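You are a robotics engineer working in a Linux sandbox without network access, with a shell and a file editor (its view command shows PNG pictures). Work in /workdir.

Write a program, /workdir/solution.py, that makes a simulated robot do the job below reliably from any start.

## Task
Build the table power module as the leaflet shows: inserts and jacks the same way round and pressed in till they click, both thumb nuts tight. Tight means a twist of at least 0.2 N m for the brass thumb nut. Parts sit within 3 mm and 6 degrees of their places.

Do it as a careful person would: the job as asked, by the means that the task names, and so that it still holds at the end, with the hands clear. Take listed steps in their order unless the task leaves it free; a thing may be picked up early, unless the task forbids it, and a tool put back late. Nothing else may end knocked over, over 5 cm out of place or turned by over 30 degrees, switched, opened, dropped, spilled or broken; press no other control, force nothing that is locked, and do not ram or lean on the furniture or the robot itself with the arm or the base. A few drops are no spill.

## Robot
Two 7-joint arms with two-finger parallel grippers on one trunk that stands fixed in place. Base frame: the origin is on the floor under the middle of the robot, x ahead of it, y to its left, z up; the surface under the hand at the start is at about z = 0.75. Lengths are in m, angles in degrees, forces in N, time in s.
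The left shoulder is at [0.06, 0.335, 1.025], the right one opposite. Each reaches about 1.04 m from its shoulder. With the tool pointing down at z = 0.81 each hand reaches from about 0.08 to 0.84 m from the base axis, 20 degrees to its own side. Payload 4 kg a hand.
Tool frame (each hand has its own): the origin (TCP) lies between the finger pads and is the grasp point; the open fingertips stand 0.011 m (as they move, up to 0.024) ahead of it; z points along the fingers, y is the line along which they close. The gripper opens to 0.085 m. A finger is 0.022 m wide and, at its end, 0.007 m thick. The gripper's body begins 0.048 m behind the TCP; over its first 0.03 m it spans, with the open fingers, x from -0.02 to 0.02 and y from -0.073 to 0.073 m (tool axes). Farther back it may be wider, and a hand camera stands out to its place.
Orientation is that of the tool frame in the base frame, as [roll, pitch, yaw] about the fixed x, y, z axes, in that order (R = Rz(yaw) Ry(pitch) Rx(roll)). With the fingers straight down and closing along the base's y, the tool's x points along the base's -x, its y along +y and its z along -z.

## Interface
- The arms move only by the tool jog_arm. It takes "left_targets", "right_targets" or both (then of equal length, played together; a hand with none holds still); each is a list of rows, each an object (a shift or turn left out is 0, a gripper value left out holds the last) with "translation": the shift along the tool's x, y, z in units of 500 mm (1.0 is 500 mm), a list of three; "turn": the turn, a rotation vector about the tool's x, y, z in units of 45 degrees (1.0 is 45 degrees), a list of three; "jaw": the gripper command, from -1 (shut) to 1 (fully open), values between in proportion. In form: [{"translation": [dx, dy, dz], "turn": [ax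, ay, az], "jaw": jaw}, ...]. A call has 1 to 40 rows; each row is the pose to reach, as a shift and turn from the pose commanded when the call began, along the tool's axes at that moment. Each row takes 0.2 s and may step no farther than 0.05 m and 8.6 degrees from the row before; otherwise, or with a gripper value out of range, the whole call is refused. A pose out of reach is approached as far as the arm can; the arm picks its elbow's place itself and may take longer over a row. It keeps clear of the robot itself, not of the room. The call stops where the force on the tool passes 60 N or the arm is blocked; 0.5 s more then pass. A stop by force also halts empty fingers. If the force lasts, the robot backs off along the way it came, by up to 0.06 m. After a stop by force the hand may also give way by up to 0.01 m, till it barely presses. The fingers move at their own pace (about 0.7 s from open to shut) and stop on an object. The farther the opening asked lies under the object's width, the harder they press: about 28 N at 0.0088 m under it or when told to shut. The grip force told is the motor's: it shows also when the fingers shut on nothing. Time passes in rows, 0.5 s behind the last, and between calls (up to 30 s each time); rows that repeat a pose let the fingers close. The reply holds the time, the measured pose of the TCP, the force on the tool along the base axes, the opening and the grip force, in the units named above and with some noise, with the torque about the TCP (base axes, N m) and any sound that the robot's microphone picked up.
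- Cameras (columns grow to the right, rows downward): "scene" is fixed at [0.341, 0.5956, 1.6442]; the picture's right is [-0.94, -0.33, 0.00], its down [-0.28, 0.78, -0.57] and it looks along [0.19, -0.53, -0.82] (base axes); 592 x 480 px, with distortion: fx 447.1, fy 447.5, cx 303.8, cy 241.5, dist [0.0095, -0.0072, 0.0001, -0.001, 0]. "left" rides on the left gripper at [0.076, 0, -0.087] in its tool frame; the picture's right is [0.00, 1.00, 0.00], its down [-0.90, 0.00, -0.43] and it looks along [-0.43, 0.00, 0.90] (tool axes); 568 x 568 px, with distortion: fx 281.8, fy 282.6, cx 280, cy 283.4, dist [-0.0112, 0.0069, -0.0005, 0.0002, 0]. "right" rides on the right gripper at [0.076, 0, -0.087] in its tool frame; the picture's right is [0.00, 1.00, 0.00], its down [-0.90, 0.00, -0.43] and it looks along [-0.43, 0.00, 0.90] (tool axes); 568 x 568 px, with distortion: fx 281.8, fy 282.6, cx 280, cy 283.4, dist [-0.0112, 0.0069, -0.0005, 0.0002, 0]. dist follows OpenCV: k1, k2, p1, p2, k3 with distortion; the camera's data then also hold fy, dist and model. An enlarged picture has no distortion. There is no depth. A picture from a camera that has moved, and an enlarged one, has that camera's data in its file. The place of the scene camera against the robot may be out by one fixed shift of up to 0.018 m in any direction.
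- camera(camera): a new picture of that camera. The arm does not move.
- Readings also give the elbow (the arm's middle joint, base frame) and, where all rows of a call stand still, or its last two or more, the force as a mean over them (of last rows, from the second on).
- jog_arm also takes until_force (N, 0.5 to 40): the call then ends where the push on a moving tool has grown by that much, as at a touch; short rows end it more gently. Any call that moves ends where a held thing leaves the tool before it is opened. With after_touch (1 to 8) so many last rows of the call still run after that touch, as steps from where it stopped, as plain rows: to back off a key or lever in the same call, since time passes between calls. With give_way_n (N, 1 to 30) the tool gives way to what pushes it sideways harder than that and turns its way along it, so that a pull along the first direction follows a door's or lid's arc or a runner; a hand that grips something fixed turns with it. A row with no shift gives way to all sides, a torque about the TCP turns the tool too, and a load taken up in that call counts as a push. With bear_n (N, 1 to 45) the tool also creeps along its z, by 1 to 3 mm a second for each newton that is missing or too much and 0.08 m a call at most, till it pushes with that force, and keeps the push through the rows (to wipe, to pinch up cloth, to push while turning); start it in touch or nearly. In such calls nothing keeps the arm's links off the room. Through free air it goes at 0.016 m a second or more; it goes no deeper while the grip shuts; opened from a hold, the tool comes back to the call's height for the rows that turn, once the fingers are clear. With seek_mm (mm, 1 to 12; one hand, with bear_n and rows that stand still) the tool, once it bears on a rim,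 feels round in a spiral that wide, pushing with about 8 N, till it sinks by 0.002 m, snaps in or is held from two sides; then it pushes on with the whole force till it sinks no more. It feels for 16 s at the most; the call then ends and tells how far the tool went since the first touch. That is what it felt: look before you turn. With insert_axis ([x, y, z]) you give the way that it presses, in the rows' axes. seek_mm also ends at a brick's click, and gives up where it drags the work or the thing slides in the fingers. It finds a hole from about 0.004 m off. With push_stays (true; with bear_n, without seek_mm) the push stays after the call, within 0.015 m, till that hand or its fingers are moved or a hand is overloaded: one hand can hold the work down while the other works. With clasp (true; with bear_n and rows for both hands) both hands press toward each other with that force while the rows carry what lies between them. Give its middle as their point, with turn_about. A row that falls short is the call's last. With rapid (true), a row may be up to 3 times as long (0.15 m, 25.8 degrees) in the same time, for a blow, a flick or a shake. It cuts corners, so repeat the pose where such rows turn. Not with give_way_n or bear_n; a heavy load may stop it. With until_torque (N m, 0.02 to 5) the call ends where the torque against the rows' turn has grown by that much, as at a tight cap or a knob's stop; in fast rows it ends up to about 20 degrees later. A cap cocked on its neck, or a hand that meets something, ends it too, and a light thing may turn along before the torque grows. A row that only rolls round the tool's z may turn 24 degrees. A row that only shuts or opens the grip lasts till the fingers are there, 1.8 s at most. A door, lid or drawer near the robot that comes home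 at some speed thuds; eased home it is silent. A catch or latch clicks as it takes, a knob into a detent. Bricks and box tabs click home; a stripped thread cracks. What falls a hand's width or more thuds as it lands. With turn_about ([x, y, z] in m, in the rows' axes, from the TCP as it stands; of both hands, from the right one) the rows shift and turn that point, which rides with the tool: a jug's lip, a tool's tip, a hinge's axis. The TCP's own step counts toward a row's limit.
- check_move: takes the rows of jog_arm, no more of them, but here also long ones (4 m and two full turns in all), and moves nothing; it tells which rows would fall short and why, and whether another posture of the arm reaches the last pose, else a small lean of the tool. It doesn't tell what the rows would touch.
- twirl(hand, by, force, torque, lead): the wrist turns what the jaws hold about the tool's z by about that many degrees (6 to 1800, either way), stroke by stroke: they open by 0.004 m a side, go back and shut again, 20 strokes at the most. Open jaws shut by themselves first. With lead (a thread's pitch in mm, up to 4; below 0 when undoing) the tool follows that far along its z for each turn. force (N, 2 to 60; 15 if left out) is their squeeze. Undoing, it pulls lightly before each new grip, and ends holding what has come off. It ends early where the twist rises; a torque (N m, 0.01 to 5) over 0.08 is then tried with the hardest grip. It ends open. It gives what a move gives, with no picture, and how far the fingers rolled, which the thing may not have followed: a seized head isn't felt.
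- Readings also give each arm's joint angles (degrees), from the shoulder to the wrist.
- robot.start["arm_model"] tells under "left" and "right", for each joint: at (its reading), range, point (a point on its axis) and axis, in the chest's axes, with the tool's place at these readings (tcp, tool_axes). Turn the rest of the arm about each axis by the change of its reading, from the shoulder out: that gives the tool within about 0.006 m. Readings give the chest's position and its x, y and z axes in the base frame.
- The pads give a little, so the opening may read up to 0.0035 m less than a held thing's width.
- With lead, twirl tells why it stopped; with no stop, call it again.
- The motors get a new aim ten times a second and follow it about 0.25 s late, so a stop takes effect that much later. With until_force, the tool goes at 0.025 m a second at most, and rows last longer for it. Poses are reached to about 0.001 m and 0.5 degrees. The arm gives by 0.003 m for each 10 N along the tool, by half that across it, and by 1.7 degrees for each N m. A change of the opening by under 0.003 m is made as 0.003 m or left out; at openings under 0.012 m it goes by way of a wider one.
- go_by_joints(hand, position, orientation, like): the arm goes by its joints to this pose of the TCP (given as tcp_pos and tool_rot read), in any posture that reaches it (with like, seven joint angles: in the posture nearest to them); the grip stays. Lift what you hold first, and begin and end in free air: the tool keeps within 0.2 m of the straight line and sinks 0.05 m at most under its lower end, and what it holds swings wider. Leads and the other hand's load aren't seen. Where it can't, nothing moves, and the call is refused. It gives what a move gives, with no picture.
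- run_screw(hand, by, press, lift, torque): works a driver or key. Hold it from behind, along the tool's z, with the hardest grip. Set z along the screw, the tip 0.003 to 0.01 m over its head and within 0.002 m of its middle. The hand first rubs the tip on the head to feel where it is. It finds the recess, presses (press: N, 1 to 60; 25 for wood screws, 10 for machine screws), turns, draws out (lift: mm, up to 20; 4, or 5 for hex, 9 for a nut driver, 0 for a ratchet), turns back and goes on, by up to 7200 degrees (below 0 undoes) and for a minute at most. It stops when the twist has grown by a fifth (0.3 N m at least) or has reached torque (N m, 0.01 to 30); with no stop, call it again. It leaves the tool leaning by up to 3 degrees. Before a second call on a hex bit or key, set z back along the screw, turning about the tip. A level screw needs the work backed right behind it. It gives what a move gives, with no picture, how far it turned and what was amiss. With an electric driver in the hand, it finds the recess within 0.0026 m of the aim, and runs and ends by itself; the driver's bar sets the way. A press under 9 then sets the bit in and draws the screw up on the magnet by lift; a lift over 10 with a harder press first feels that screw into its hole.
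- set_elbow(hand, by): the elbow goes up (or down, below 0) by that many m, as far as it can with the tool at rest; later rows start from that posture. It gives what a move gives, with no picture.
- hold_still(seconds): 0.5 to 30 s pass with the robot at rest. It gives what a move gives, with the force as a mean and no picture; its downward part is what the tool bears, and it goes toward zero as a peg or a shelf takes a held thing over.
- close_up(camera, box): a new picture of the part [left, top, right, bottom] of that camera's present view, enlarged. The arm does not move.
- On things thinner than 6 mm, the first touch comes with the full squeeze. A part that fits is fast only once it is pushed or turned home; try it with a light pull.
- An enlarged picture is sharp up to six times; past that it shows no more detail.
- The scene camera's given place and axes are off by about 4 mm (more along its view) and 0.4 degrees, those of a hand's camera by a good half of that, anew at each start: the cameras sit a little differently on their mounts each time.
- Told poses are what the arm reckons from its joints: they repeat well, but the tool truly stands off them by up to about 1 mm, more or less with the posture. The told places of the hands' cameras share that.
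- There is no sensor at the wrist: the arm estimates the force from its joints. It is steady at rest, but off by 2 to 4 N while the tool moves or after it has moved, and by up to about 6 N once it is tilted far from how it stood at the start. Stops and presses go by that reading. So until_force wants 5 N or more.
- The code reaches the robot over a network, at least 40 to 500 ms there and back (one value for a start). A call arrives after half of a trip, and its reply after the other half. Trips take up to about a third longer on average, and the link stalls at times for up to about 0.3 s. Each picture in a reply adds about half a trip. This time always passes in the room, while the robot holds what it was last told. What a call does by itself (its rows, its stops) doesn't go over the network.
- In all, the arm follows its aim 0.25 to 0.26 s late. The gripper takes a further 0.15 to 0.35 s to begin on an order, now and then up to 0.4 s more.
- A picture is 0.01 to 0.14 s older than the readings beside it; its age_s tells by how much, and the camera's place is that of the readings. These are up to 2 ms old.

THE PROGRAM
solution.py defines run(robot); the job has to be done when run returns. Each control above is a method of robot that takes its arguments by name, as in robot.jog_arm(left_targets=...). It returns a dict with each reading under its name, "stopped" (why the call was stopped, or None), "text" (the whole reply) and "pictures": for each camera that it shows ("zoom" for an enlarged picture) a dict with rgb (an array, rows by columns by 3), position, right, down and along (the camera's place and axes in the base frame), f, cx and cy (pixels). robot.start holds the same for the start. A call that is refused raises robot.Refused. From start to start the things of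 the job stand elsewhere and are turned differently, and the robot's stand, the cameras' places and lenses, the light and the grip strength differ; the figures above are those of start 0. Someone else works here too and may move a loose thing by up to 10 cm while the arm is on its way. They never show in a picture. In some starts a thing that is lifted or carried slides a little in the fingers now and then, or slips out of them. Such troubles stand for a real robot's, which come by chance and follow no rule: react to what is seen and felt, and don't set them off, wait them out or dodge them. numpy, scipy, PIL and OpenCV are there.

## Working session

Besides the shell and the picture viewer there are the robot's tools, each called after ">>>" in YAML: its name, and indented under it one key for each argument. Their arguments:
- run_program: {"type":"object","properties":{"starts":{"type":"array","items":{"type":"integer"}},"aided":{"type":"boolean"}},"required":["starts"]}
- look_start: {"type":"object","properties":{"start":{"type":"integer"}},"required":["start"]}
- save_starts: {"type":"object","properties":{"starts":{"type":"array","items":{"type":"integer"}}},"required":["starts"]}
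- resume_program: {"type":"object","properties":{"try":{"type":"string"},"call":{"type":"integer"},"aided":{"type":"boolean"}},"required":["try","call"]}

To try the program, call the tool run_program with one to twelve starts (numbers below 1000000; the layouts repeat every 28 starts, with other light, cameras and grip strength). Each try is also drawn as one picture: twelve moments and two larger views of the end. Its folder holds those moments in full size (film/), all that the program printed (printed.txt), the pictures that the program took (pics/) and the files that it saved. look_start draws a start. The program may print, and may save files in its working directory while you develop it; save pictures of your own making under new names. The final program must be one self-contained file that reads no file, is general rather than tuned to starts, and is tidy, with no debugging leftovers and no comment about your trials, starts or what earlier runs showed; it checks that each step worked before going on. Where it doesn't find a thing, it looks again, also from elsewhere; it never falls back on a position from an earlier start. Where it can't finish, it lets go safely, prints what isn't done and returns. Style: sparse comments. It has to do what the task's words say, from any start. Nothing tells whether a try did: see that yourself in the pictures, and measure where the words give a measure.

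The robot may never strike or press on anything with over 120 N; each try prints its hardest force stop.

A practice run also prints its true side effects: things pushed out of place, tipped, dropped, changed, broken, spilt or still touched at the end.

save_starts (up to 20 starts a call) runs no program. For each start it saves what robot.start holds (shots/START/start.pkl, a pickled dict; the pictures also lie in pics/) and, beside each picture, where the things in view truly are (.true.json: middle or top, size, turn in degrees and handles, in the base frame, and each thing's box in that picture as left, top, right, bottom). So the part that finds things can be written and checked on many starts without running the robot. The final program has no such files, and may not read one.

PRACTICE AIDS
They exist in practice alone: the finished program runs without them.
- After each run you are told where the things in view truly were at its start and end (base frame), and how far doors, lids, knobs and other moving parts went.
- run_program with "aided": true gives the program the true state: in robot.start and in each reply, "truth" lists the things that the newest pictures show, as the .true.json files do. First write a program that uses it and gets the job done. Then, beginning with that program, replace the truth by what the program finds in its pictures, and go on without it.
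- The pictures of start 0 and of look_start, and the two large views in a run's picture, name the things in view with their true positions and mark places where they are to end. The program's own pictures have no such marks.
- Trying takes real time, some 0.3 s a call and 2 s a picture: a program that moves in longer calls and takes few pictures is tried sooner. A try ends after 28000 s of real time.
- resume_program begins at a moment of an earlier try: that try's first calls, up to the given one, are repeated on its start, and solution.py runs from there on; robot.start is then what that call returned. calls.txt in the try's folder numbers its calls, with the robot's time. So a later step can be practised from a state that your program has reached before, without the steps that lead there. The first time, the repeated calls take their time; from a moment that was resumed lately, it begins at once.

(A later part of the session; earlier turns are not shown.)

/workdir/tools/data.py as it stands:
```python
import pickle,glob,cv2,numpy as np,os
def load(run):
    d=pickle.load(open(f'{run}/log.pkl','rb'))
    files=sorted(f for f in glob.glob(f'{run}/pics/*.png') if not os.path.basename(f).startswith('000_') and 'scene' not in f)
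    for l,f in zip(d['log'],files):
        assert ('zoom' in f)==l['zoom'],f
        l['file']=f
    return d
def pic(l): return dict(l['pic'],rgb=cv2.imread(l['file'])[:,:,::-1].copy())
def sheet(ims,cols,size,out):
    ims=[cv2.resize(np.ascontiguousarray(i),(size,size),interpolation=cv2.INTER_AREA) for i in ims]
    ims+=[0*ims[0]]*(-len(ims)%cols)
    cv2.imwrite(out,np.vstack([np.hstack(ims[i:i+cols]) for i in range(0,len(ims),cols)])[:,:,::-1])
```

```bash
cd /workdir && cat src/c_shapes.py src/d_vision.py
```

```text
# ---------------------------------------------------------------- shapes
# Every part has the channel's axes when it is in place: x away from the labelled side, y towards the gland, z up.

BODY, MARK = 0, 1


class Shape:
    """Edge points to match with pictures, and boxes for what a thing hides and blocks. Sizes are given in mm."""

    def __init__(self, size, spacing):
        self.half = np.array(size) * MM / 2
        self.spacing = spacing
        self.rows, self.boxes, self.rods = [], [], []

    def edge(self, point, along, face, other, bevel=0, crease=1, sign=0, group=BODY):
        self.rows.append([*(np.array(point) * MM), *along, *face, *other, bevel * MM, crease, sign, group])

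    def spread(self, length):
        count = max(1, round(length / self.spacing))
        return ((np.arange(count) + 0.5) / count - 0.5) * length

    def block(self, centre, size, yaw=0):
        self.boxes.append((pose(np.array(centre) * MM) @ turn(Z, yaw), np.array(size) * MM / 2))
        return self

    def cuboid(self, radius):
        axes, inner = np.eye(3), self.half / MM - radius
        for i, a, b in itertools.product(range(3), (-1, 1), (-1, 1)):
            face, other = a * axes[(i + 1) % 3], b * axes[(i + 2) % 3]
            for s in self.spread(2 * inner[i] - 1):
                self.edge((face + other) * inner + s * axes[i], axes[i], face, other, radius, 0.4)
        return self.block((0, 0, 0), 2 * self.half / MM)

    def outline(self, centre, size, corner=0.0, wall=0, face=1, **look):
        """A level rounded rectangle; wall is 1 on a body, -1 on a hole, 0 on a print; sign 1 is lighter outside."""
        inner = np.array([size[0] / 2 - corner, size[1] / 2 - corner, 0])
        points = []
        for quarter in range(4):
            axes = turn(Z, 90 * quarter)[:3, :3]
            out, along = axes[:, 0], axes[:, 1]
            length = 2 * inner @ np.abs(along)
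            if length > 0.9:
                points += [(out * (inner + corner) + s * along, out) for s in self.spread(length - 0.4)]
            if corner:
                for angle in self.spread(corner * np.pi / 2) / corner + np.pi / 4:
                    slant = np.cos(angle) * out + np.sin(angle) * along
                    points.append(((out + along) * inner + corner * slant, slant))
        for point, out in points:
            self.edge(point + centre, np.cross(face * Z, out), face * Z, wall * out if wall else face * Z, **look)
        return self

    def circle(self, centre, radius, **look):
        return self.outline(centre, (2 * radius, 2 * radius), radius, **look)

    def mark(self, x, y, size, sign, corner=0.0):
        return self.outline((x, y, self.half[2] / MM), size, corner, sign=sign, group=MARK)

    def rod(self, x, y, radius, low, high):
        """An upright cylinder, of which the two flanks show."""
        self.rods += [(x * MM, y * MM, ((low + high) / 2 + s) * MM, side * radius * MM)
                      for s in self.spread(high - low) for side in (-1, 1)]
        for yaw in (0, 45, 90, 135):
            self.block((x, y, (low + high) / 2), (1.94 * radius, 0.8 * radius, high - low), yaw)
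        return self

    def done(self):
        rows = np.array(self.rows)
        self.points, self.along, self.face, self.other = (rows[:, i:i + 3] for i in (0, 3, 6, 9))
        self.bevel, self.crease, self.sign, self.group = rows[:, 12:].T
        self.rods = np.array(self.rods).reshape(-1, 4)
        return self

    def edges(self, T, eye):
        """Edge points seen from the eye: place, sideways direction, polarity, group, weight (0 where hidden)."""
        eye = apply(inverse(T), eye)
        sight = unit(eye - self.points)
        facing, beside = dot(self.face, sight), dot(self.other, sight)
        across = unit(np.cross(self.along, sight))
        middle = unit(self.face + self.other)
        rim = np.minimum(facing, beside) < 0.05
        outward = across * np.sign(dot(across, middle))[:, None]
        points = self.points + self.bevel[:, None] * np.where(rim[:, None], outward, middle)
        weight = (np.maximum(facing, beside) > np.where(self.group == MARK, 0.3, 0.05)) \
            * np.where(rim, 1.0, self.crease) * np.linalg.norm(np.cross(self.along, sight), axis=1) ** 2
        sign, group = self.sign, self.group
        if len(self.rods):
            sight = unit(eye - self.rods[:, :3])
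            flank = np.cross(Z, sight)
            points = np.vstack([points, self.rods[:, :3] + self.rods[:, 3:] * unit(flank)])
            across = np.vstack([across, unit(flank)])
            weight = np.concatenate([weight, dot(flank, flank)])
            sign, group = (np.concatenate([v, np.zeros(len(flank))]) for v in (sign, group))
        if len(self.boxes) > 1:
            weight = weight * ~hidden(points, eye, self.boxes, -0.5 * MM)
        keep = weight > 0.05
        return apply(T, points[keep]), across[keep] @ T[:3, :3].T, sign[keep], group[keep], weight[keep]

    def placed(self, T):
        return [(T @ B, half) for B, half in self.boxes]

    def corners(self, T):
        signs = np.array(list(itertools.product((-1, 1), repeat=3)))
        return np.vstack([apply(B, signs * half) for B, half in self.placed(T)])


def hidden(points, eye, boxes, grow=0.0):
    """Which points have a box between them and the eye."""
    if not boxes:
        return np.zeros(len(points), bool)
    back = inverse(np.array([B for B, _ in boxes]))
    half = np.array([h for _, h in boxes])[:, None] + grow
    start = apply(back, points)
    way = apply(back, eye[None]) - start + 1e-9
    near, far = (-np.sign(way) * half - start) / way, (np.sign(way) * half - start) / way
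    return (np.maximum(near.max(-1), 0) < np.minimum(far.min(-1), 1)).any(0)


def distance(points, boxes):
    """Distance from each point to the nearest box; negative inside one."""
    nearest = np.full(points.shape[:-1], np.inf)
    for B, half in boxes:
        q = np.abs((points - B[:3, 3]) @ B[:3, :3]) - half
        nearest = np.minimum(nearest, np.linalg.norm(np.maximum(q, 0), axis=-1) + np.minimum(q.max(-1), 0))
    return nearest


def insert_shape():
    return Shape((45, 45, 38), 1.6).cuboid(0.8)


def jack_shape():
    jack = Shape((16.6, 14.6, 28), 1.0).cuboid(0.6)
    port = np.array([(6, 6), (-2, 6), (-2, 3), (-5.4, 3), (-5.4, -3), (-2, -3), (-2, -6), (6, -6)], float)
    for a, b in zip(port, np.roll(port, -1, 0)):
        along = unit(b - a)
        for s in jack.spread(np.linalg.norm(b - a) - 0.4):
            jack.edge((*((a + b) / 2 + s * along), 14), (*along, 0), Z, Z, sign=1, group=MARK)
    return jack.done()


def nut_shape():
    nut = Shape((26, 26, 15), 1.2).rod(0, 0, 12.75, -1.2, 6.7).rod(0, 0, 8, -7.5, -2)
    nut.circle((0, 0, 7.5), 11.85).circle((0, 0, -7.5), 8, wall=1, face=-1)
    nut.circle((0, 0, 6.5), 12.7, wall=1, crease=0).circle((0, 0, -1.2), 12.6, wall=1, face=-1)
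    return nut.circle((0, 0, 7.5), 3.3, sign=1, group=MARK).circle((0, 0, -7.5), 3.3, face=-1, sign=1, group=MARK).done()


def frame_shape():
    frame = Shape((58, 364, 12), 3.0).outline((0, 0, 6), (58.2, 364.2), 8.5).outline((0, 0, 6), (46.2, 286.6))
    frame.spacing = 1.0
    for side in (-1, 1):
        frame.block((26.07 * side, 0, 0), (5.85, 350, 12)).block((0, 162.6 * side, 0), (55, 38.7, 12))
        frame.circle((0, 164 * side, 6), 3.4, sign=1, group=MARK)
    return frame.done()


BAYS = [(2.5 - i) * 48 for i in range(6)]
STUDS = (164, -164)


def channel_shape():
    """The origin is in the middle of the channel's top."""
    channel = Shape((96, 364, 76), 3.0)
    channel.outline((0, 0, 0), (58, 364), 5, wall=1).outline((0, 0, -32), (96, 364), wall=1)
    channel.block((0, 0, -35), (96, 364, 6)).block((0, 191, -19), (22, 18, 22))
    for y in BAYS:
        channel.outline((0, y, 0), (45.5, 45.5), wall=-1).block((0, y - 24, -13), (46, 2.5, 26))
        for offset in (-12, 0, 12):
            channel.outline((0, y + offset, -25.8), (16, 4), group=MARK)
    channel.spacing = 1.5
    for y in STUDS:
        side = np.sign(y)
        channel.block((25.87 * side, 0, -18), (6.25, 356, 36)).block((0, 162.3 * side, -18), (56, 39.2, 36))
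        channel.rod(0, y, 3, 0, 27).circle((0, y, 28), 2)
    return channel.done()


def board_shape():
    board = Shape((310, 800, 8), 6.0).block((0, 0, 0), (310, 800, 8))
    return board.outline((0, 0, 4), (310, 800), wall=1).done()


SHAPES = {
    'switch': insert_shape().mark(0, 0, (34.4, 22), 1, 3).mark(0, 0, (31.8, 19.3), -1, 2).mark(8.7, 0, (8.3, 1.5), -1)
    .mark(-8.5, 0, (8.2, 8.2), -1, 4.1).mark(-8.5, 0, (6, 6), 1, 3).done(),
    'socket': insert_shape().mark(0, 0, (36.4, 36.4), -1, 18.2).mark(4.6, 6.4, (8.7, 2.6), 1)
    .mark(4.6, -6.5, (7.8, 2.6), 1).mark(-7.8, 0, (5.6, 5.6), 1, 2.8).done(),
    'charger': insert_shape().mark(8.3, 0, (7.3, 15.6), -1).mark(8.3, 0, (5.5, 13.8), 1)
    .mark(-8.1, 0, (4.8, 11), -1, 2.4).mark(-8.1, 0, (3.4, 9.6), 1, 1.7).done(),
    'data': insert_shape().mark(0, 10.5, (17.2, 15.2), 1).mark(0, -10.5, (17.2, 15.2), 1)
    .mark(-15.5, 10.5, (6, 12), 0).mark(-15.5, -10.5, (6, 12), 0).done(),
    'yellow jack': jack_shape(), 'green jack': jack_shape(), 'nut': nut_shape(), 'frame': frame_shape(),
    'channel': channel_shape(), 'board': board_shape(),
}


def hand_boxes(opening):
    """The gripper, its camera and the wrist, in the tool frame."""
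    tip, side = tip_ahead(opening) / MM, opening / MM / 2
    hand = Shape((0, 0, 0), 1)
    for s in (-1, 1):
        hand.block((0, s * (side + 3.5), tip - 7), (22, 7, 14)).block((0, s * (side + 5.5), tip - 26), (22, 11, 24))
        hand.block((0, s * (side + 13), tip - 49), (27, 28, 22)).block((0, s * (side / 2 + 30), -63), (40, 44, 30))
    return hand.block((0, 0, -95), (76, 100, 54)).block((0, 0, -235), (90, 90, 230)).boxes


# ---------------------------------------------------------------- pictures

FREE = (0.02, 0.02, 0.02, 30, 30, 30)
LEVEL = (0.02, 0.02, 1e-6, 1e-4, 1e-4, 30)
COLOURS = {'switch': 'red', 'charger': 'blue', 'socket': 'grey', 'data': 'grey', 'frame': 'grey',
           'yellow jack': 'yellow', 'green jack': 'green', 'nut': 'yellow'}


def chroma(rgb):
    """Redness and blueness against green, which light and shade hardly change."""
    level = np.log(rgb + 3)
    return np.stack([level[..., 0] - level[..., 1], level[..., 2] - level[..., 1]], -1)


def board_chroma(rgb):
    tints = chroma(cv2.GaussianBlur(rgb, (0, 0), 1.5))[rgb[..., 1] > 30]
    greens = tints[(tints[:, 0] < -0.13) & (tints[:, 1] < 0.05)]
    return np.median(greens, 0) if len(greens) > 2000 else None


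def colour_share(tint, colour):
    """From 0 to 1, how surely a chroma, taken against that of the board, has the colour."""
    red, blue = tint[..., 0], tint[..., 1]
    margin = {'red': lambda: np.minimum(red - 0.62, blue + 0.4),
              'blue': lambda: blue - 0.4,
              'yellow': lambda: np.minimum(-0.45 - blue, red + 0.12),
              'green': lambda: np.minimum(-0.2 - red - 0.4 * blue, np.minimum(-0.02 - red, 0.1 - blue)),
              'grey': lambda: 2 * np.minimum(np.minimum(blue - 0.1, 0.42 - blue), np.minimum(red - 0.08, 0.5 - red))}
    return np.clip(0.5 + margin[colour]() / 0.25, 0, 1).astype(np.float32)


class View:
    """A picture from a hand's camera, with the boxes that hide things in it."""

    def __init__(self, picture, tool, opening, mount, board):
        self.picture, self.tool, self.board = picture, tool, board
        self.rgb = np.asarray(picture['rgb'], np.float32)
        axes = np.stack([picture['right'], picture['down'], picture['along']], 1)
        self.told = pose(picture['position'], Rotation.from_matrix(axes).as_matrix())
        self.camera = self.told @ mount
        self.fingers = [(tool @ B, half + 1.5 * MM) for B, half in hand_boxes(opening)]
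        self.slopes, self.images = {}, {}

    @property
    def eye(self):
        return self.camera[:3, 3]

    def pixels(self, points):
        p = self.picture
        local = (points - self.eye) @ self.camera[:3, :3]
        x, y = np.moveaxis(np.clip(local[..., :2] / np.maximum(local[..., 2:], 1e-4), -2, 2), -1, 0)
        if p.get('dist') is not None:
            k1, k2, p1, p2, k3 = p['dist']
            r = x * x + y * y
            radial = 1 + r * (k1 + r * (k2 + r * k3))
            x, y = x * radial + 2 * p1 * x * y + p2 * (r + 2 * x * x), y * radial + p1 * (r + 2 * y * y) + 2 * p2 * x * y
        return np.stack([p['cx'] + p['f'] * x, p['cy'] + p.get('fy', p['f']) * y], -1) - 0.5

    def grain(self, point):
        """The size of a pixel at that point."""
        return max((point - self.eye) @ self.camera[:3, 2], 0.02) / self.picture['f']

    def inside(self, points):
        uv = self.pixels(points)
        return np.all((uv > 4) & (uv < np.array(self.rgb.shape[1::-1]) - 5), -1)

    def shows(self, points, boxes=()):
        return self.inside(points) & ~hidden(points, self.eye, self.fingers + list(boxes))

    def sample(self, image, points):
        uv = self.pixels(points).astype(np.float32)
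        return cv2.remap(image, uv, None, cv2.INTER_LINEAR, borderMode=cv2.BORDER_REPLICATE)

    def onto(self, points, height):
        """Where the sight lines through the points meet a level plane."""
        return self.eye + (points - self.eye) * (height - self.eye[2]) / (points[..., 2:] - self.eye[2])

    def share(self, colour):
        return colour_share(chroma(cv2.GaussianBlur(self.rgb, (0, 0), 1.0)) - self.board, colour)

    def image(self, kind):
        """The picture, for a strongly coloured part with that colour as a fourth channel."""
        colour = COLOURS.get(kind, 'grey')
        if colour not in self.images:
            self.images[colour] = self.rgb if colour == 'grey' else np.dstack([self.rgb, self.share(colour)])
        return self.images[colour]

    def gradient(self, kind, blur):
        key = COLOURS.get(kind, 'grey'), blur
        if key not in self.slopes:
            across, down = gradients(self.image(kind), blur)
            self.slopes[key] = across, down, noise_level(across, down)
        return self.slopes[key]


def gradients(image, blur):
    smooth = cv2.GaussianBlur(image, (0, 0), blur)
    level = 2 * np.sqrt(cv2.GaussianBlur(smooth, (0, 0), 3 * blur + 1) + 6)
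    level[..., 3:] = 0.12
    return [cv2.Sobel(smooth, -1, *order, scale=blur / 8) / level for order in ((1, 0), (0, 1))]


def noise_level(across, down):
    return max(2.5 * float(np.median(np.sqrt(np.sum(across[::3, ::3] ** 2 + down[::3, ::3] ** 2, -1)))), 0.03)


def find_edges(view, kind, T, reach, boxes=()):
    """For each visible edge point of the shape, the sideways offset and clearness of the best edge within reach."""
    points, across, sign, group, weight = SHAPES[kind].edges(T, view.eye)
    seen = view.shows(points, boxes)
    points, across, sign, group, weight = (v[seen] for v in (points, across, sign, group, weight))
    if len(points) < 8:
        return None
    grain = view.grain(points.mean(0))
    reach = max(reach, 1.6 * grain)
    blur = max([b for b in (1.5, 3) if b * grain < reach / 3.5], default=0.9)
    step = max(0.6 * blur * grain, reach / 20)
    offsets = step * np.arange(-np.ceil(reach / step) - 1, np.ceil(reach / step) + 1.5)
    samples = points[:, None] + offsets[:, None] * across[:, None]
    gx, gy, noise = view.gradient(kind, blur)
    gx, gy = view.sample(gx, samples), view.sample(gy, samples)
    tangent = unit(view.pixels(points + 1e-4 * np.cross(across, unit(points - view.eye))) - view.pixels(points))
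    tx, ty = tangent.T[:, :, None, None]
    normal = tangent[:, ::-1] * [-1, 1]
    flip = np.sign(dot(normal, view.pixels(points + 1e-4 * across) - view.pixels(points)))
    over, along = tx * gy - ty * gx, tx * gx + ty * gy
    strength = np.linalg.norm(over, axis=-1)
    clear = np.maximum(strength - 1.5 * np.linalg.norm(along, axis=-1), 0)
    clear = clear ** 2 / (clear ** 2 + noise ** 2) * (over[..., :3].sum(-1) * (sign * flip)[:, None] >= 0)
    peak = (strength[:, 1:-1] >= strength[:, :-2]) & (strength[:, 1:-1] > strength[:, 2:])
    merit = peak * clear[:, 1:-1] * (strength[:, 1:-1] + 1e-6) ** 0.25 * np.exp(-(offsets[1:-1] / reach) ** 2)
    rows, best = np.arange(len(points)), merit.argmax(1) + 1
    before, top, after = (strength[rows, best + i] for i in (-1, 0, 1))
    offset = offsets[best] + step * np.clip(0.5 * (after - before) / (2 * top - before - after + 1e-9), -0.5, 0.5)
    return dict(points=points, across=across, group=group, weight=weight, offset=offset, reach=reach, grain=grain,
                clear=clear[rows, best] * (merit.max(1) > 0))


def motion_rows(edges, origin, axes):
    """How the edge points move sideways for each shift along and turn about the axes."""
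    return np.hstack([edges['across'] @ axes, np.cross(edges['points'] - origin, edges['across']) @ axes * np.pi / 180])


def solve_robustly(rows, offset, weight, scale, stiffness, so_far):
    change = np.zeros(rows.shape[1])
    for shrink in (1.0, 0.6, 0.4, 0.3):
        trust = weight / (1 + ((offset - rows @ change) / (scale * shrink)) ** 2) ** 2 / (0.5 * MM) ** 2
        change = np.linalg.solve(rows.T @ (rows * trust[:, None]) + np.diag(stiffness),
                                 rows.T @ (trust * offset) - stiffness * so_far)
    return change


class Fit:
    """A pose with the share of body and mark edges that were found there, and the evidence in all."""

    def __init__(self, kind, T, views, boxes=()):
        self.kind, self.pose = kind, T
        hits, seen = np.zeros(2), np.zeros(2)
        for view in views:
            edges = find_edges(view, kind, T, 0.7 * MM, boxes)
            if edges is not None:
                hit = edges['clear'] * np.exp(-(edges['offset'] / max(0.55 * MM, 1.1 * edges['grain'])) ** 4)
                group = edges['group'].astype(int)
                hits += np.bincount(group, edges['weight'] * hit, 2)
                seen += np.bincount(group, edges['weight'], 2)
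        self.seen = seen * SHAPES[kind].spacing
        self.body, self.mark = hits / np.maximum(seen, 1)
        self.evidence = np.sum(hits - 0.4 * seen) * SHAPES[kind].spacing


def refine(kind, T, views, spread=FREE, axes=np.eye(3), reaches=(3, 2, 1.3, 0.8, 0.6), boxes=()):
    """Fits the pose to the edges in the views; spread is how far it may stray along and about the axes."""
    total = np.zeros(6)
    for reach in reaches:
        found = [e for e in (find_edges(v, kind, T, reach * MM, boxes) for v in views) if e is not None]
        if not found:
            break
        change = solve_robustly(np.vstack([motion_rows(e, T[:3, 3], axes) for e in found]),
                                np.concatenate([e['offset'] for e in found]),
                                np.concatenate([e['weight'] * e['clear'] for e in found]),
                                np.concatenate([e['reach'] + 0 * e['offset'] for e in found]),
                                1 / np.square(spread), total)
        total += change
        T = shifted(turned(T, turn(axes @ change[3:], 1)), axes @ change[:3])
    return Fit(kind, T, views, boxes)


def calibrate(views, channel, board, boxes=()):
    """Finds how the camera sits on its mount from views of the channel and the board taken from several sides."""
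    mount, total = np.eye(4), np.zeros(12)
    poses = [channel, board]
    stiffness = 1 / np.square([0.003] * 3 + [0.3] * 3 + [0.01, 0.01, 2] * 2)
    for reach in (6, 4, 2.5, 1.5, 1, 0.7, 0.6):
        rows, offset, weight, scale = [], [], [], []
        for view, (i, kind) in itertools.product(views, enumerate(('channel', 'board'))):
            view.camera = view.told @ mount
            edges = find_edges(view, kind, poses[i], reach * MM, boxes)
            if edges is not None:
                block = np.zeros((len(edges['offset']), 12))
                block[:, :6] = -motion_rows(edges, view.eye, view.camera[:3, :3])
                block[:, 6 + 3 * i:9 + 3 * i] = motion_rows(edges, poses[i][:3, 3], np.eye(3))[:, [0, 1, 5]]
                rows.append(block)
                offset.append(edges['offset'])
                weight.append(edges['weight'] * edges['clear'] * min(1, 0.5 * MM / edges['grain']) * (1 - 0.7 * i))
                scale.append(edges['reach'] + 0 * edges['offset'])
        change = solve_robustly(np.vstack(rows), *map(np.concatenate, (offset, weight, scale)), stiffness, total)
        total += change
        mount = mount @ pose(change[:3]) @ turn(change[3:6], 1)
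        poses = [shifted(turned(T, turn(Z, yaw)), [x, y, 0]) for T, (x, y, yaw) in zip(poses, change[6:].reshape(2, 3))]
    for view in views:
        view.camera = view.told @ mount
    return mount, poses[0], poses[1]
```

```bash
cd /workdir && cat src/e_search.py tools/dev.py tools/collect.py; cat /tmp/t4.py
```

```text
# ---------------------------------------------------------------- finding things

INSERTS = ('switch', 'socket', 'charger', 'data')
JACKS = ('yellow jack', 'green jack')
QUARTERS = [turn(Z, 90 * i) for i in range(4)]
FACES_UP = [np.eye(4), turn(X, 90), turn(Y, 90), turn(X, -90), turn(Y, -90), turn(X, 180)]


def grid(centre, half, cell):
    steps = cell * np.arange(-half, half)
    return centre + steps[:, None, None] * X + steps[None, :, None] * Y


def flattened(view, image, points, cell):
    """The image as it falls on a level grid of points."""
    ratio = cell / view.grain(points.mean((0, 1)))
    return view.sample(cv2.GaussianBlur(image, (0, 0), 0.4 * ratio) if ratio > 1.2 else image, points)


def edge_field(view, kind, centre, half, cell, boxes):
    """On a level grid, how clearly an edge passes, with twice its direction as the phase."""
    points = grid(centre, 2 * half, cell / 2)
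    gx, gy = gradients(flattened(view, view.image(kind), points, cell / 2), 1.2)
    seen = view.shows(points[::2, ::2].reshape(-1, 3), boxes).reshape(2 * half, 2 * half)
    noise = noise_level(gx[::2, ::2][seen][None], gy[::2, ::2][seen][None]) if seen.any() else 1.0
    if kind == 'nut':
        noise = 0.6  # brass mirrors its surroundings: go by the outline of its colour
    power = np.sum(gx * gx + gy * gy, -1) + (2 * noise) ** 2
    real, imaginary = (cv2.GaussianBlur(v / power, (0, 0), 1.5)[::2, ::2]
                       for v in (np.sum(gy * gy - gx * gx, -1), np.sum(2 * gx * gy, -1)))
    return (real + 1j * imaginary) * seen, seen


def search(view, kind, poses, centre, radius, cell, boxes=()):
    """The poses, each shifted level by up to radius to where its edges match best; the best match first."""
    shape = SHAPES[kind]
    half = fft.next_fast_len(int((radius + 1.3 * np.linalg.norm(shape.half)) / cell) + 2)
    field = fft.fft2(edge_field(view, kind, centre, half, cell, boxes)[0].astype(np.complex64))
    steps = np.arange(-int(radius / cell), int(radius / cell) + 1)
    allowed = np.hypot(steps[:, None], steps) * cell <= radius
    matches = []
    for T in poses:
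        points, across, _, _, weight = shape.edges(T, view.eye)
        flat = view.onto(points, centre[2])
        along = view.onto(points + 1e-4 * np.cross(across, unit(points - view.eye)), centre[2]) - flat
        cells = np.round((flat - centre)[:, :2] / cell).astype(int) + half
        template = np.zeros(field.shape, np.complex64)
        np.add.at(template, tuple(cells.T % (2 * half)), -weight * np.exp(2j * np.arctan2(along[:, 1], along[:, 0])))
        score = fft.ifft2(field * np.conj(fft.fft2(template))).real[np.ix_(steps, steps)] * allowed
        i, j = np.unravel_index(score.argmax(), score.shape)
        moved = view.onto(view.onto(T[:3, 3], centre[2]) + cell * np.array([steps[i], steps[j], 0]), T[2, 3])
        matches.append((score[i, j] - 0.15 * weight.sum(), pose(moved, T[:3, :3])))
    return [T for _, T in sorted(matches, key=lambda m: -m[0])]


def attitudes(kind, stage):
    """Ways that a part may lie: first flat on a face, then leaning a little, then anyhow."""
    if kind == 'nut':
        rings = ((0, 90, 180), (18, 36, 54, 72), (108, 126, 144, 162))[stage]
        return [turn(Z, yaw) @ turn(Y, tilt) for tilt in rings
                for yaw in np.linspace(0, 360, 1 + int(22 * np.sin(np.radians(tilt))), endpoint=False)]
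    if stage == 2:
        return [pose(axes=R) for R in Rotation.random(900, random_state=0).as_matrix()]
    faces, span = (FACES_UP[:3], 180) if kind in JACKS else (FACES_UP[:2], 360)
    leans = [turn(turn(Z, a)[:3, 0], 22 if kind in JACKS else 15) for a in range(0, 360, 60)] if stage else [np.eye(4)]
    return [lean @ turn(Z, yaw) @ face for lean in leans for face in faces for yaw in range(0, span, 10)]


def look_alikes(kind, T):
    """Poses in which the part has about the same outline."""
    if kind == 'nut':
        return [T, T @ turn(X, 180)]
    return [T @ flip @ quarter for flip in (np.eye(4), turn(X, 180)) for quarter in QUARTERS]


def tilt(T):
    """By how much the nearest face is out of level."""
    return np.degrees(np.arccos(min(np.abs(T[2, :3]).max(), 1)))


def levelled(T):
    axis = np.abs(T[2, :3]).argmax()
    return turned(T, swing(T[:3, axis] * np.sign(T[2, axis]), Z))


def skin(kind, T):
    """Points along the edges of a part."""
    shape = SHAPES[kind]
    return apply(T, shape.points + shape.bevel[:, None] * (shape.face + shape.other))


def gap_below(points, boxes):
    """How far the points could sink before one of them meets the table or a box."""
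    gap = points[:, 2] - TABLE
    for B, half in boxes:
        local = (points - B[:3, 3]) @ B[:3, :3]
        way = -B[2, :3] + 1e-9
        near, far = ((-np.sign(way) * half - local) / way).max(1), ((np.sign(way) * half - local) / way).min(1)
        gap = np.where((near < far) & (near > -0.012), np.minimum(gap, near), gap)
    return gap.min()


def rested(fit, views, boxes):
    """A picture tells distance poorly: move the part along the line of sight until it rests on something."""
    kind, T = fit.kind, fit.pose
    eye = views[-1].eye

    def lowered(T):
        for _ in range(3):
            T = pose(eye + (T[:3, 3] - eye) * (1 + gap_below(skin(kind, T), boxes) / (eye[2] - T[2, 3])), T[:3, :3])
        return T

    options = []
    for start, spread, bonus in ((levelled(T), LEVEL, 1.08), (T, (0.02, 0.02, 1e-6, 30, 30, 30), 1.0)):
        if apart(start, T)[1] < 12:
            for _ in range(2):
                option = refine(kind, lowered(start), views, spread, reaches=(1.3, 0.8, 0.6), boxes=boxes)
                start = option.pose
            if apart(option.pose, T)[0] < 0.06 * np.linalg.norm(eye - T[:3, 3]):
                options.append((option.evidence * bonus, option))
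    best = max(options, key=lambda o: o[0], default=(0, fit))[1]
    return best if best.evidence > 0.75 * fit.evidence else fit


def polish(kind, T, views, boxes):
    """The best resting pose near T, whichever way round the part is."""
    T = refine(kind, T, views, boxes=boxes).pose
    fits = [refine(kind, V, views, reaches=(1.3, 0.8, 0.6), boxes=boxes) for V in look_alikes(kind, T)]
    fits.sort(key=lambda f: -f.evidence)
    fit = max((rested(f, views, boxes) for f in fits[:2]), key=lambda f: f.evidence)
    return max((Fit(kind, V, views, boxes) for V in look_alikes(kind, fit.pose)), key=lambda f: f.evidence)


def locate(kind, views, point, boxes, radius=0.022):
    """Searches the last view around the point for a part; the best fit, which may be a poor one."""
    view, shape, best = views[-1], SHAPES[kind], None
    floor = 1 - gap_below(np.array([[point[0], point[1], 1.0]]), boxes)
    centre = view.onto(point, floor + 1.6 * shape.half.min())
    for stage in range(3):
        poses = [pose(view.onto(centre, floor + np.abs(A[2, :3]) @ shape.half), A[:3, :3]) for A in attitudes(kind, stage)]
        matches = search(view, kind, poses, centre, radius, (1.1 if kind in INSERTS else 0.8) * MM, boxes)
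        rough = max((refine(kind, T, views, reaches=(3, 2, 1.3, 0.8), boxes=boxes) for T in matches[:6]),
                    key=lambda f: f.evidence)
        fit = polish(kind, rough.pose, views, boxes)
        best = fit if best is None or fit.evidence > best.evidence else best
        if best.body > 0.8 and (best.seen[MARK] < 10 or best.mark > 0.7):
            break
    return best
import sys,os,time; sys.path.insert(0,'/workdir/tools')
from data import *
for f in sorted(glob.glob('/workdir/src/[a-f]_*.py')): exec(compile(open(f).read(),f,'exec'))
np.set_printoptions(suppress=True,precision=2,linewidth=200)
KIND={'face frame':'frame','switch insert':'switch','socket insert':'socket','charger insert':'charger','data insert':'data','yellow data jack':'yellow jack','green data jack':'green jack','brass thumb nut':'nut','power module channel':'channel','green work board':'board'}
_bc={}
def mkview(l,mount=np.eye(4)):
    key=(os.path.dirname(l['file']),l['arm'])
    if key not in _bc: _bc[key]=board_chroma(cv2.imread(sorted(glob.glob(key[0]+'/0*_'+l['arm']+'.png'))[1])[:,:,::-1].astype('f4'))
    return View(pic(l),l['tool'],l['opening'],mount,_bc[key])
def draw(view,kind,T,im=None,boxes=(),gam=0.7):
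    if im is None: im=np.ascontiguousarray((255*(view.rgb/255)**gam).astype('u1'))
    p,a,s,g,w=SHAPES[kind].edges(T,view.eye); ok=view.shows(p,boxes)
    for q,gg in zip(view.pixels(p[ok]),g[ok]): cv2.circle(im,(int(round(q[0]*16)),int(round(q[1]*16))),20,(255,0,255) if gg==0 else (0,255,255),-1,cv2.LINE_AA,4)
    return im
def label(im,s,y=20): cv2.putText(im,s,(4,y),0,0.75,(255,255,0),2); return im
def truepose(t):
    k=KIND[t['name']]; c=np.array(t['centre'])
    if k=='channel': return pose([c[0],c[1]-0.009,0.796])
    T=pose(c)@turn(Z,t['yaw'])
    if 'jack' in k: T=T@turn(Y,-90)
    return T@turn(Z,90)


import pickle
class Job:
    def __init__(s,robot): s.robot=robot; s.state=robot.start; s.arms=[Arm(s,'left'),Arm(s,'right')]; s.truth=[]; s.log=[]; s.n=0
    def act(s,name,**k):
        s.state=getattr(s.robot,name)(**k); s.n+=1; return s.state
    def make_way(s,arm): pass
    def merge(s,tr):
        for t in tr:
            s.truth=[u for u in s.truth if not(u['name']==t['name'] and (np.linalg.norm(np.array(u['centre'])-t['centre'])<0.015 or not any(k in t['name'] for k in('socket','nut'))))]+[t]
    def shot(s,arm,tag,box=None,thing=None):
        s.n+=1
        r=s.robot.camera(camera=arm.name) if box is None else s.robot.close_up(camera=arm.name,box=[int(b) for b in box])
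        p=r['pictures'][arm.name if box is None else 'zoom']
        if box is None: s.merge(r.get('truth',[]))
        s.log.append(dict(tag=tag,arm=arm.name,call=s.n,zoom=box is not None,tool=arm.pose,opening=arm.opening,thing=thing,truth=r.get('truth',[]),pic={k:v for k,v in p.items() if k!='rgb'}))
        return p
    def zoom(s,arm,full,tag,P,size,thing=None):
        d=np.array(P)-full['position']; z=d@full['along']
        u,v=full['cx']+full['f']*(d@full['right'])/z,full['cy']+full['f']*(d@full['down'])/z
        if not(15<u<553 and 15<v<450): return
        h=int(np.clip(full['f']*size/z/2*np.linalg.norm(d)/z,47,283)); u=np.clip(u,h,568-h); v=np.clip(v,h,568-h)
        s.shot(arm,tag,[int(u)-h,int(v)-h,int(u)+h,int(v)+h],thing)
def tool(p,yaw,lean=0): return shifted(turn(Y,-lean)@turn(Z,yaw)@DOWN,np.array(p))
def run(robot):
    J=Job(robot); J.merge(robot.start.get('truth',[])); rng=np.random.default_rng(int(abs(robot.start['left_tcp_pos'][0])*1e4))
    def rep(a,tag):
        q=a.reading('joint angles'); print(tag,a.name[0],round(J.state['clock']),'swing %.0f'%a.elbow_swing(),q.round(),(q-a.joints(a.pose)[0]).round())
    try:
        for a in J.arms:
            a.by_joints(tool([0.56,0.05+0.25*a.side,1.12],180,9)); rep(a,'survey')
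        for a in J.arms:
            full=J.shot(a,'survey')
            for box in ([0,20,300,320],[268,20,568,320]): J.shot(a,'tile',box)
        for a in J.arms:
            full=[l for l in J.log if l['tag']=='survey' and l['arm']==a.name][0]['pic']
            for t in list(J.truth):
                if (t['centre'][1]-0.05)*a.side>0 and t['size'][0]<0.1: J.zoom(a,full,'far',t['centre'],0.1,t)
        c=np.array([t for t in J.truth if 'channel' in t['name']][0]['centre'])-[0,0.009,0]
        for a in J.arms:
            a.travel(tool([0.36,0.56*a.side,1.0],180+30*a.side)); rep(a,'park')
        for a in J.arms:
            for yaw in (90,180,270):
                T=a.leaned(tool([c[0]-0.04*(yaw==180),c[1]+0.06*a.side,0.93],yaw))
                a.travel(T); rep(a,'cal%d'%yaw)
                full=J.shot(a,'cal'); J.zoom(a,full,'calz',c+[0,0.12*a.side,0],0.16)
            for t in sorted(J.truth,key=lambda t:t['centre'][1]*a.side):
                if (t['centre'][1]-c[1]+1e-4)*a.side>0 and t['size'][0]<0.37:
                    for k in range(2 if 'jack' in t['name'] else 1):
                        for _ in range(200):
                            pitch=0 if 'jack' not in t['name'] else (-30,rng.choice([-30,60]))[k]
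                            yaw=rng.uniform(0,360) if pitch==0 and 'frame' not in t['name'] else t['yaw']+rng.choice([0,180])+rng.normal()*10
                            T=a.leaned(shifted(turn(Z,yaw)@turn(Y,pitch)@DOWN,[t['centre'][0]+rng.normal()*.003,t['centre'][1]+rng.normal()*.003,0.895]))
                            if np.isfinite(a.strain(T)) and (pitch==0 or (T@[0.076,0,-0.087,1])[0]<c[0]+0.17 and (T@[0,0,-0.3,1])[0]<c[0]+0.17): break
                        else: continue
                        try: a.travel(T)
                        except Trouble as e: print('TROUBLE',e,t['name'],a.joints(T)[0].round())
                        rep(a,t['name'][:6])
                        full=J.shot(a,'hover',thing=t); J.zoom(a,full,'near',t['centre'],0.085 if t['size'][0]>0.04 else 0.06,t)
            a.travel(tool([0.36,0.56*a.side,1.0],180+30*a.side)); rep(a,'park')
    finally:
        pickle.dump(dict(log=J.log,truth=J.truth),open('log.pkl','wb'))
exec(open('/workdir/tools/dev.py').read())
M=pickle.load(open('/tmp/mounts.pkl','rb'))
ims=[];n=0;t0=time.time();rng=np.random.default_rng(0)
for r in sorted(glob.glob(sys.argv[1])):
    d=load(r); C=truepose([t for t in d['truth'] if 'channel' in t['name']][0]); B=shifted(C,[-0.01,0,-0.042])
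    boxes=SHAPES['channel'].placed(C)+SHAPES['board'].placed(B)
    for l in d['log']:
        t=l['thing']
        if l['tag'] in sys.argv[2].split(',') and t['name'] in KIND and 'frame' not in t['name']:
            k=KIND[t['name']]; v=mkview(l,M[r,l['arm']]); T=truepose(t); t1=time.time()
            f=locate(k,[v],T[:3,3]+rng.normal(size=3)*[.005,.005,0],boxes); n+=1
            e=(f.pose-T)[:3,3]/MM; ti=between(f.pose[:3,2],Z)
            dy=wrap(angle_about(Z,T[:3,0],f.pose[:3,0])) if k in INSERTS else 0
            bad=np.abs(e).max()>2.6 or min(abs(ti-t['tilt']),abs(180-ti-t['tilt'])+99*(k not in JACKS))>3 or abs(dy)>4 or f.body<0.6
            if bad:
                print(len(ims),r[-3:],l['tag'],k,e,'tilt %.0f/%.0f dy %.0f body %.2f mark %.2f ev %.0f'%(ti,t['tilt'],dy,f.body,f.mark,f.evidence),f.seen,round(time.time()-t1,1))
                ims.append(label(draw(v,k,f.pose,boxes=boxes),str(len(ims))))
print(n,(time.time()-t0)/n)
if ims: sheet(ims[:20],5,400,'view/a.png')
```

```bash
cd /workdir && cat tools/data.py tools/layouts.py && python3 tools/layouts.py | cut -c1-330 | head -70; ls runs shots | head -80; cat /tmp/t1.py
```

```text
import pickle,glob,cv2,numpy as np,os
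def load(run):
    d=pickle.load(open(f'{run}/log.pkl','rb'))
    files=sorted(f for f in glob.glob(f'{run}/pics/*.png') if not os.path.basename(f).startswith('000_') and 'scene' not in f)
    for l,f in zip(d['log'],files):
        assert ('zoom' in f)==l['zoom'],f
        l['file']=f
    return d
def pic(l): return dict(l['pic'],rgb=cv2.imread(l['file'])[:,:,::-1].copy())
def sheet(ims,cols,size,out):
    ims=[cv2.resize(np.ascontiguousarray(i),(size,size),interpolation=cv2.INTER_AREA) for i in ims]
    ims+=[0*ims[0]]*(-len(ims)%cols)
    cv2.imwrite(out,np.vstack([np.hstack(ims[i:i+cols]) for i in range(0,len(ims),cols)])[:,:,::-1])
import json,glob
def layout(n):
    seen=[]
    for c in ('scene','left','right'):
        for t in json.load(open(f'/workdir/shots/{n}/pics/000_{c}.true.json'))['things']:
            if not any(s['name']==t['name'] and s['centre']==t['centre'] for s in seen): seen.append(t)
    return seen
if __name__=='__main__':
    ab={'face frame':'FR','switch insert':'SW','socket insert':'SO','charger insert':'CH','data insert':'DA','yellow data jack':'YJ','green data jack':'GJ','brass thumb nut':'NU'}
    for n in range(28):
        L=layout(n); c=[t for t in L if 'channel' in t['name']][0]['centre']
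        s=f'{n} ch({c[0]*1000:.0f},{c[1]*1000-9:.0f}) '
        for t in L:
            if t['name'] in ab:
                s+=f"{ab[t['name']]}({t['centre'][0]*1000:.0f},{t['centre'][1]*1000:.0f},{t['yaw']:.0f}"+(f",t{t['tilt']}" if t['tilt'] not in (0,) and not(t['tilt']==90 and 'jack' in t['name']) else '')+(f",z{t['foot_top_z'][0]*1000:.0f}" if t['foot_top_z'][0]!=0.758 else '')+') '
        print(s)
0 ch(607,50) FR(492,50,-90) SW(698,120,-63) SO(632,375,-59) SO(763,309,-55,t13,z750) SO(523,315,-121) CH(531,446,119) DA(674,-275,29) YJ(631,-346,-116) GJ(497,-265,-60) NU(461,384,-110) NU(607,-191,-131) 
1 ch(657,-50) FR(555,-88,-93) SW(768,-59,24) SO(482,174,7,t17,z750) SO(734,340,-70) SO(621,313,-144) CH(526,286,116) DA(532,-369,-155) YJ(776,-167,-48) GJ(735,-181,-96) NU(759,279,64) NU(697,-458,-69,t49,z744) 
2 ch(607,100) FR(458,157,-108) SW(641,-186,77) SO(695,201,78) SO(537,498,-62) SO(456,448,69) CH(711,453,-66) DA(625,-268,39) YJ(498,-68,57) GJ(528,-151,-127) NU(596,424,-14) NU(506,-297,54) 
3 ch(607,0) FR(459,94,105) SW(704,-76,102) SO(717,60,19) SO(594,259,82) SO(729,349,-145) CH(637,322,-83) DA(431,-341,100,t15,z750) YJ(548,-208,148) GJ(509,-369,-174) NU(432,312,154,t34,z745) NU(527,-137,-17) 
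4 ch(607,-50) FR(492,-50,-90) SW(453,-309,-101) SO(696,-52,10) SO(668,338,6) SO(463,264,140) CH(582,295,-170) DA(552,-362,-56) YJ(692,-450,-88) GJ(431,-143,-180,t75,z750) NU(516,170,-124) NU(692,-379,156) 
5 ch(657,150) FR(491,182,-102,t7,z750) SW(810,-118,133,t14,z749) SO(765,385,115) SO(761,193,51) SO(578,560,-151,t13,z750) CH(496,483,-56) DA(533,-63,-18) YJ(555,-247,-81) GJ(483,-97,-180,t108,z750) NU(789,503,74) NU(624,-239,151) 
6 ch(607,50) FR(466,82,-87) SW(601,-197,177) SO(709,334,-161) SO(538,419,-149) SO(701,233,-84) CH(576,326,12) DA(449,-156,88) YJ(527,-173,-173) GJ(499,-281,-163) NU(459,334,18) NU(500,-229,-54) 
7 ch(607,-50) FR(492,-50,-90) SW(761,-306,27,t14,z750) SO(697,79,110) SO(632,329,-141) SO(471,284,-131) CH(766,227,111,t12,z750) DA(626,-343,81) YJ(725,-147,-170) GJ(523,-269,109) NU(497,357,-68,t48,z744) NU(584,-266,16) 
8 ch(607,100) FR(492,100,-90) SW(715,-75,-30) SO(708,295,-74) SO(511,495,-2) SO(707,160,95) CH(651,459,166) DA(446,-184,-40) YJ(432,-12,174,t66,z750) GJ(436,41,180,t117,z750) NU(483,378,8) NU(470,-270,-98) 
9 ch(607,100) FR(492,100,-90) SW(561,-299,177) SO(461,417,-81) SO(559,495,180) SO(616,350,-11) CH(763,410,9,t16,z750) DA(435,-201,-27,t15,z749) YJ(679,-267,79) GJ(677,-214,-99) NU(716,129,150) NU(622,-187,-176) 
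10 ch(657,-50) FR(517,-83,-76) SW(696,-300,130) SO(706,247,144) SO(754,97,-26) SO(634,344,-178) CH(482,262,-119,t13,z750) DA(791,-301,-169) YJ(754,-354,-143) GJ(729,-242,-137) NU(789,208,-178) NU(620,-381,-18) 
11 ch(607,50) FR(484,81,80) SW(731,-320,163) SO(677,305,-90) SO(708,217,-139) SO(717,395,160) CH(745,307,138) DA(647,-344,71) YJ(580,-310,-20) GJ(459,-249,25) NU(526,430,-156) NU(468,-169,-136) 
12 ch(657,100) FR(542,100,-90) SW(592,-313,-27,t12,z750) SO(647,340,-10) SO(525,475,-91) SO(592,412,-26) CH(503,397,99) DA(542,-143,-108) YJ(520,-268,116) GJ(671,-135,-88) NU(782,192,0) NU(717,-294,-46) 
13 ch(607,-50) FR(492,-50,-90) SW(457,-381,59) SO(708,282,32) SO(444,301,112) SO(479,206,-173) CH(563,267,76) DA(697,-135,89) YJ(461,-258,-42) GJ(542,-275,1) NU(698,32,38) NU(737,-295,178) 
14 ch(657,0) FR(542,0,-90) SW(606,-320,-29) SO(493,241,-92) SO(765,354,-36) SO(615,269,148) CH(532,360,-44) DA(696,-243,79) YJ(746,14,66) GJ(676,-419,-90,z750) NU(622,414,174,t90,z745) NU(780,-145,58) 
15 ch(607,50) FR(438,32,-108,t5,z750) SW(562,-363,-17,t13,z750) SO(649,326,16) SO(717,181,1) SO(457,299,-43) CH(504,442,-79) DA(715,-294,-2) YJ(685,-191,21) GJ(608,-154,179) NU(721,238,-156) NU(446,-202,35) 
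16 ch(657,50) FR(542,50,-90) SW(652,-326,130) SO(533,332,156) SO(751,133,-157) SO(517,415,176) CH(737,381,35) DA(608,-179,114) YJ(784,-12,39) GJ(585,-371,-94,z750) NU(668,408,163) NU(739,-55,-25) 
17 ch(607,100) FR(435,50,-117,t4,z750) SW(718,-43,69) SO(706,348,-11) SO(659,478,79) SO(715,222,2) CH(733,444,149) DA(529,-177,179) YJ(732,40,-153) GJ(722,-270,-126) NU(601,440,94) NU(736,-210,-48) 
18 ch(607,50) FR(492,50,-90) SW(699,-66,158) SO(509,319,3) SO(664,298,-37) SO(644,390,173) CH(715,382,136) DA(705,11,70) YJ(513,-283,-39) GJ(716,-310,169) NU(726,457,-32,t51,z742) NU(525,-217,35) 
19 ch(607,0) FR(492,0,-90) SW(651,-238,-157) SO(709,217,33) SO(696,317,-81) SO(611,319,-56) CH(525,342,-177) DA(467,-299,-162) YJ(562,-320,-176) GJ(568,-411,-90,t70,z750) NU(732,408,7,t63,z745) NU(716,-302,-167) 
20 ch(657,50) FR(485,219,109,t5,z750) SW(642,-202,-20) SO(757,120,-65) SO(718,462,96,t15,z750) SO(618,359,-162) CH(603,461,112,t13,z750) DA(553,-118,151) YJ(523,-263,-128) GJ(773,-34,-96) NU(711,373,125) NU(780,-272,-167) 
21 ch(657,50) FR(542,50,-90) SW(756,-326,-32) SO(571,379,-10) SO(531,461,30,t13,z750) SO(762,218,-97) CH(751,412,80) DA(812,-206,-10,t16,z750) YJ(692,-309,-105) GJ(702,-195,71) NU(509,277,75) NU(572,-190,-15) 
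22 ch(607,-50) FR(437,-20,-109,t5,z750) SW(687,-388,89) SO(762,249,-108,t14,z750) SO(629,249,138) SO(719,82,-89) CH(500,278,151) DA(719,-125,-1) YJ(708,-215,-6) GJ(733,-357,-35) NU(683,15,-6) NU(489,-418,127) 
23 ch(607,150) FR(492,150,-90) SW(729,-180,-21) SO(475,477,-99) SO(671,483,-29) SO(698,215,-103) CH(491,394,96) DA(446,-155,83) YJ(715,107,-80) GJ(595,-270,-99,z750) NU(700,370,175) NU(531,-140,-156) 
24 ch(657,100) FR(542,100,-90) SW(759,-287,143) SO(618,485,26) SO(700,344,89) SO(510,450,-20) CH(794,381,-152) DA(663,-274,100) YJ(821,-167,-20,z750) GJ(748,-225,-92) NU(595,423,-105) NU(533,-239,-150) 
25 ch(707,-50) FR(575,-56,-94) SW(752,-365,-139) SO(535,276,130,t15,z749) SO(815,7,123) SO(768,283,-63) CH(648,360,173,t16,z750) DA(614,-292,-7) YJ(766,-442,-116) GJ(843,-388,-26) NU(680,267,-42) NU(647,-403,-73) 
26 ch(707,-50) FR(592,-50,-90) SW(658,-427,-113) SO(785,276,-113) SO(797,57,-114) SO(578,194,-34) CH(627,344,19) DA(701,-347,-118) YJ(560,-369,-157) GJ(621,-346,112) NU(704,260,-166) NU(528,-270,91,t90,z747) 
27 ch(607,0) FR(492,0,-90) SW(764,-287,81,t15,z750) SO(569,257,89) SO(702,369,-149) SO(715,143,-105) CH(503,341,-36) DA(575,-227,161) YJ(483,-207,-102) GJ(736,-46,137) NU(751,266,-176) NU(670,-305,149) 
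runs:
003_start0
004_start0
005_start0
006_start0
007_start0
009_start0
009_start28
009_start56
009_start84
010_start0
010_start28
010_start56
010_start84
011_start28
012_start28
013_start28
014_start112
014_start113
014_start115
014_start117
014_start119
014_start126

shots:
0
1
10
11
12
13
14
15
16
17
18
19
2
20
21
22
23
24
25
26
27
28
3
4
5
56
6
7
8
84
9
exec(open('/workdir/tools/dev.py').read())
ims=[];M={}
for r in sorted(glob.glob('runs/014_*')):
    d=load(r); tr={KIND.get(t['name']):t for t in d['truth']}
    C=truepose(tr['channel']); B=shifted(C,[-0.01,0,-0.042])
    for arm in('left','right'):
        V=[mkview(l) for l in d['log'] if l['arm']==arm and l['tag'] in('cal','calz','survey')]
        t=time.time(); m,c,b=calibrate(V,C,B); M[r,arm]=m
        print(r[-3:],arm[0],m[:3,3]*1e3,rotation_vector(m),'ch',(c-C)[:2,3]*1e3,rotation_vector(c)[2].round(2),'bd',(b-B)[:2,3]*1e3,[round(float(Fit('channel',c,[v]).body),2) for v in V],round(time.time()-t,1))
        if len(ims)<6: ims+=[draw(v,'board',b,draw(v,'channel',c)) for v in V[1:]]
pickle.dump(M,open('/tmp/mounts.pkl','wb'))
sheet(ims,3,568,'view/a.png')
```

View /workdir/start0/pics/000_scene.png

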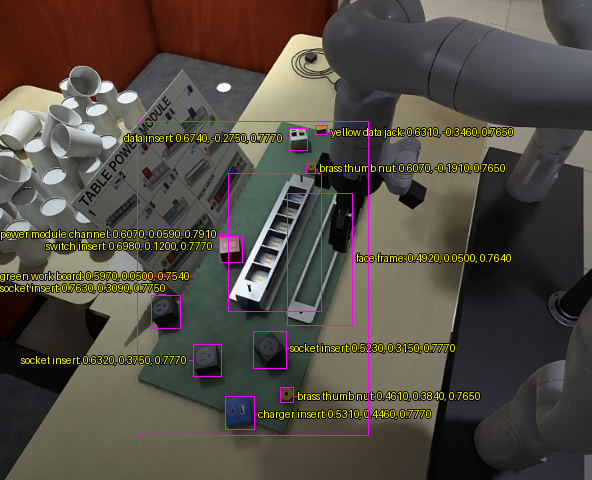

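```bash
cd /workdir && cat > /tmp/v.py <<'E'
exec(open('/workdir/tools/dev.py').read())
ims=[]
for r in sorted(glob.glob('runs/014_*'))[:3]:
    d=load(r)
    for l in d['log']:
        if l['tag']=='survey': ims.append(pic(l)['rgb'])
sheet(ims,2,568,'view/a.png')
E
python3 /tmp/v.py
```

```text
(no output)
```

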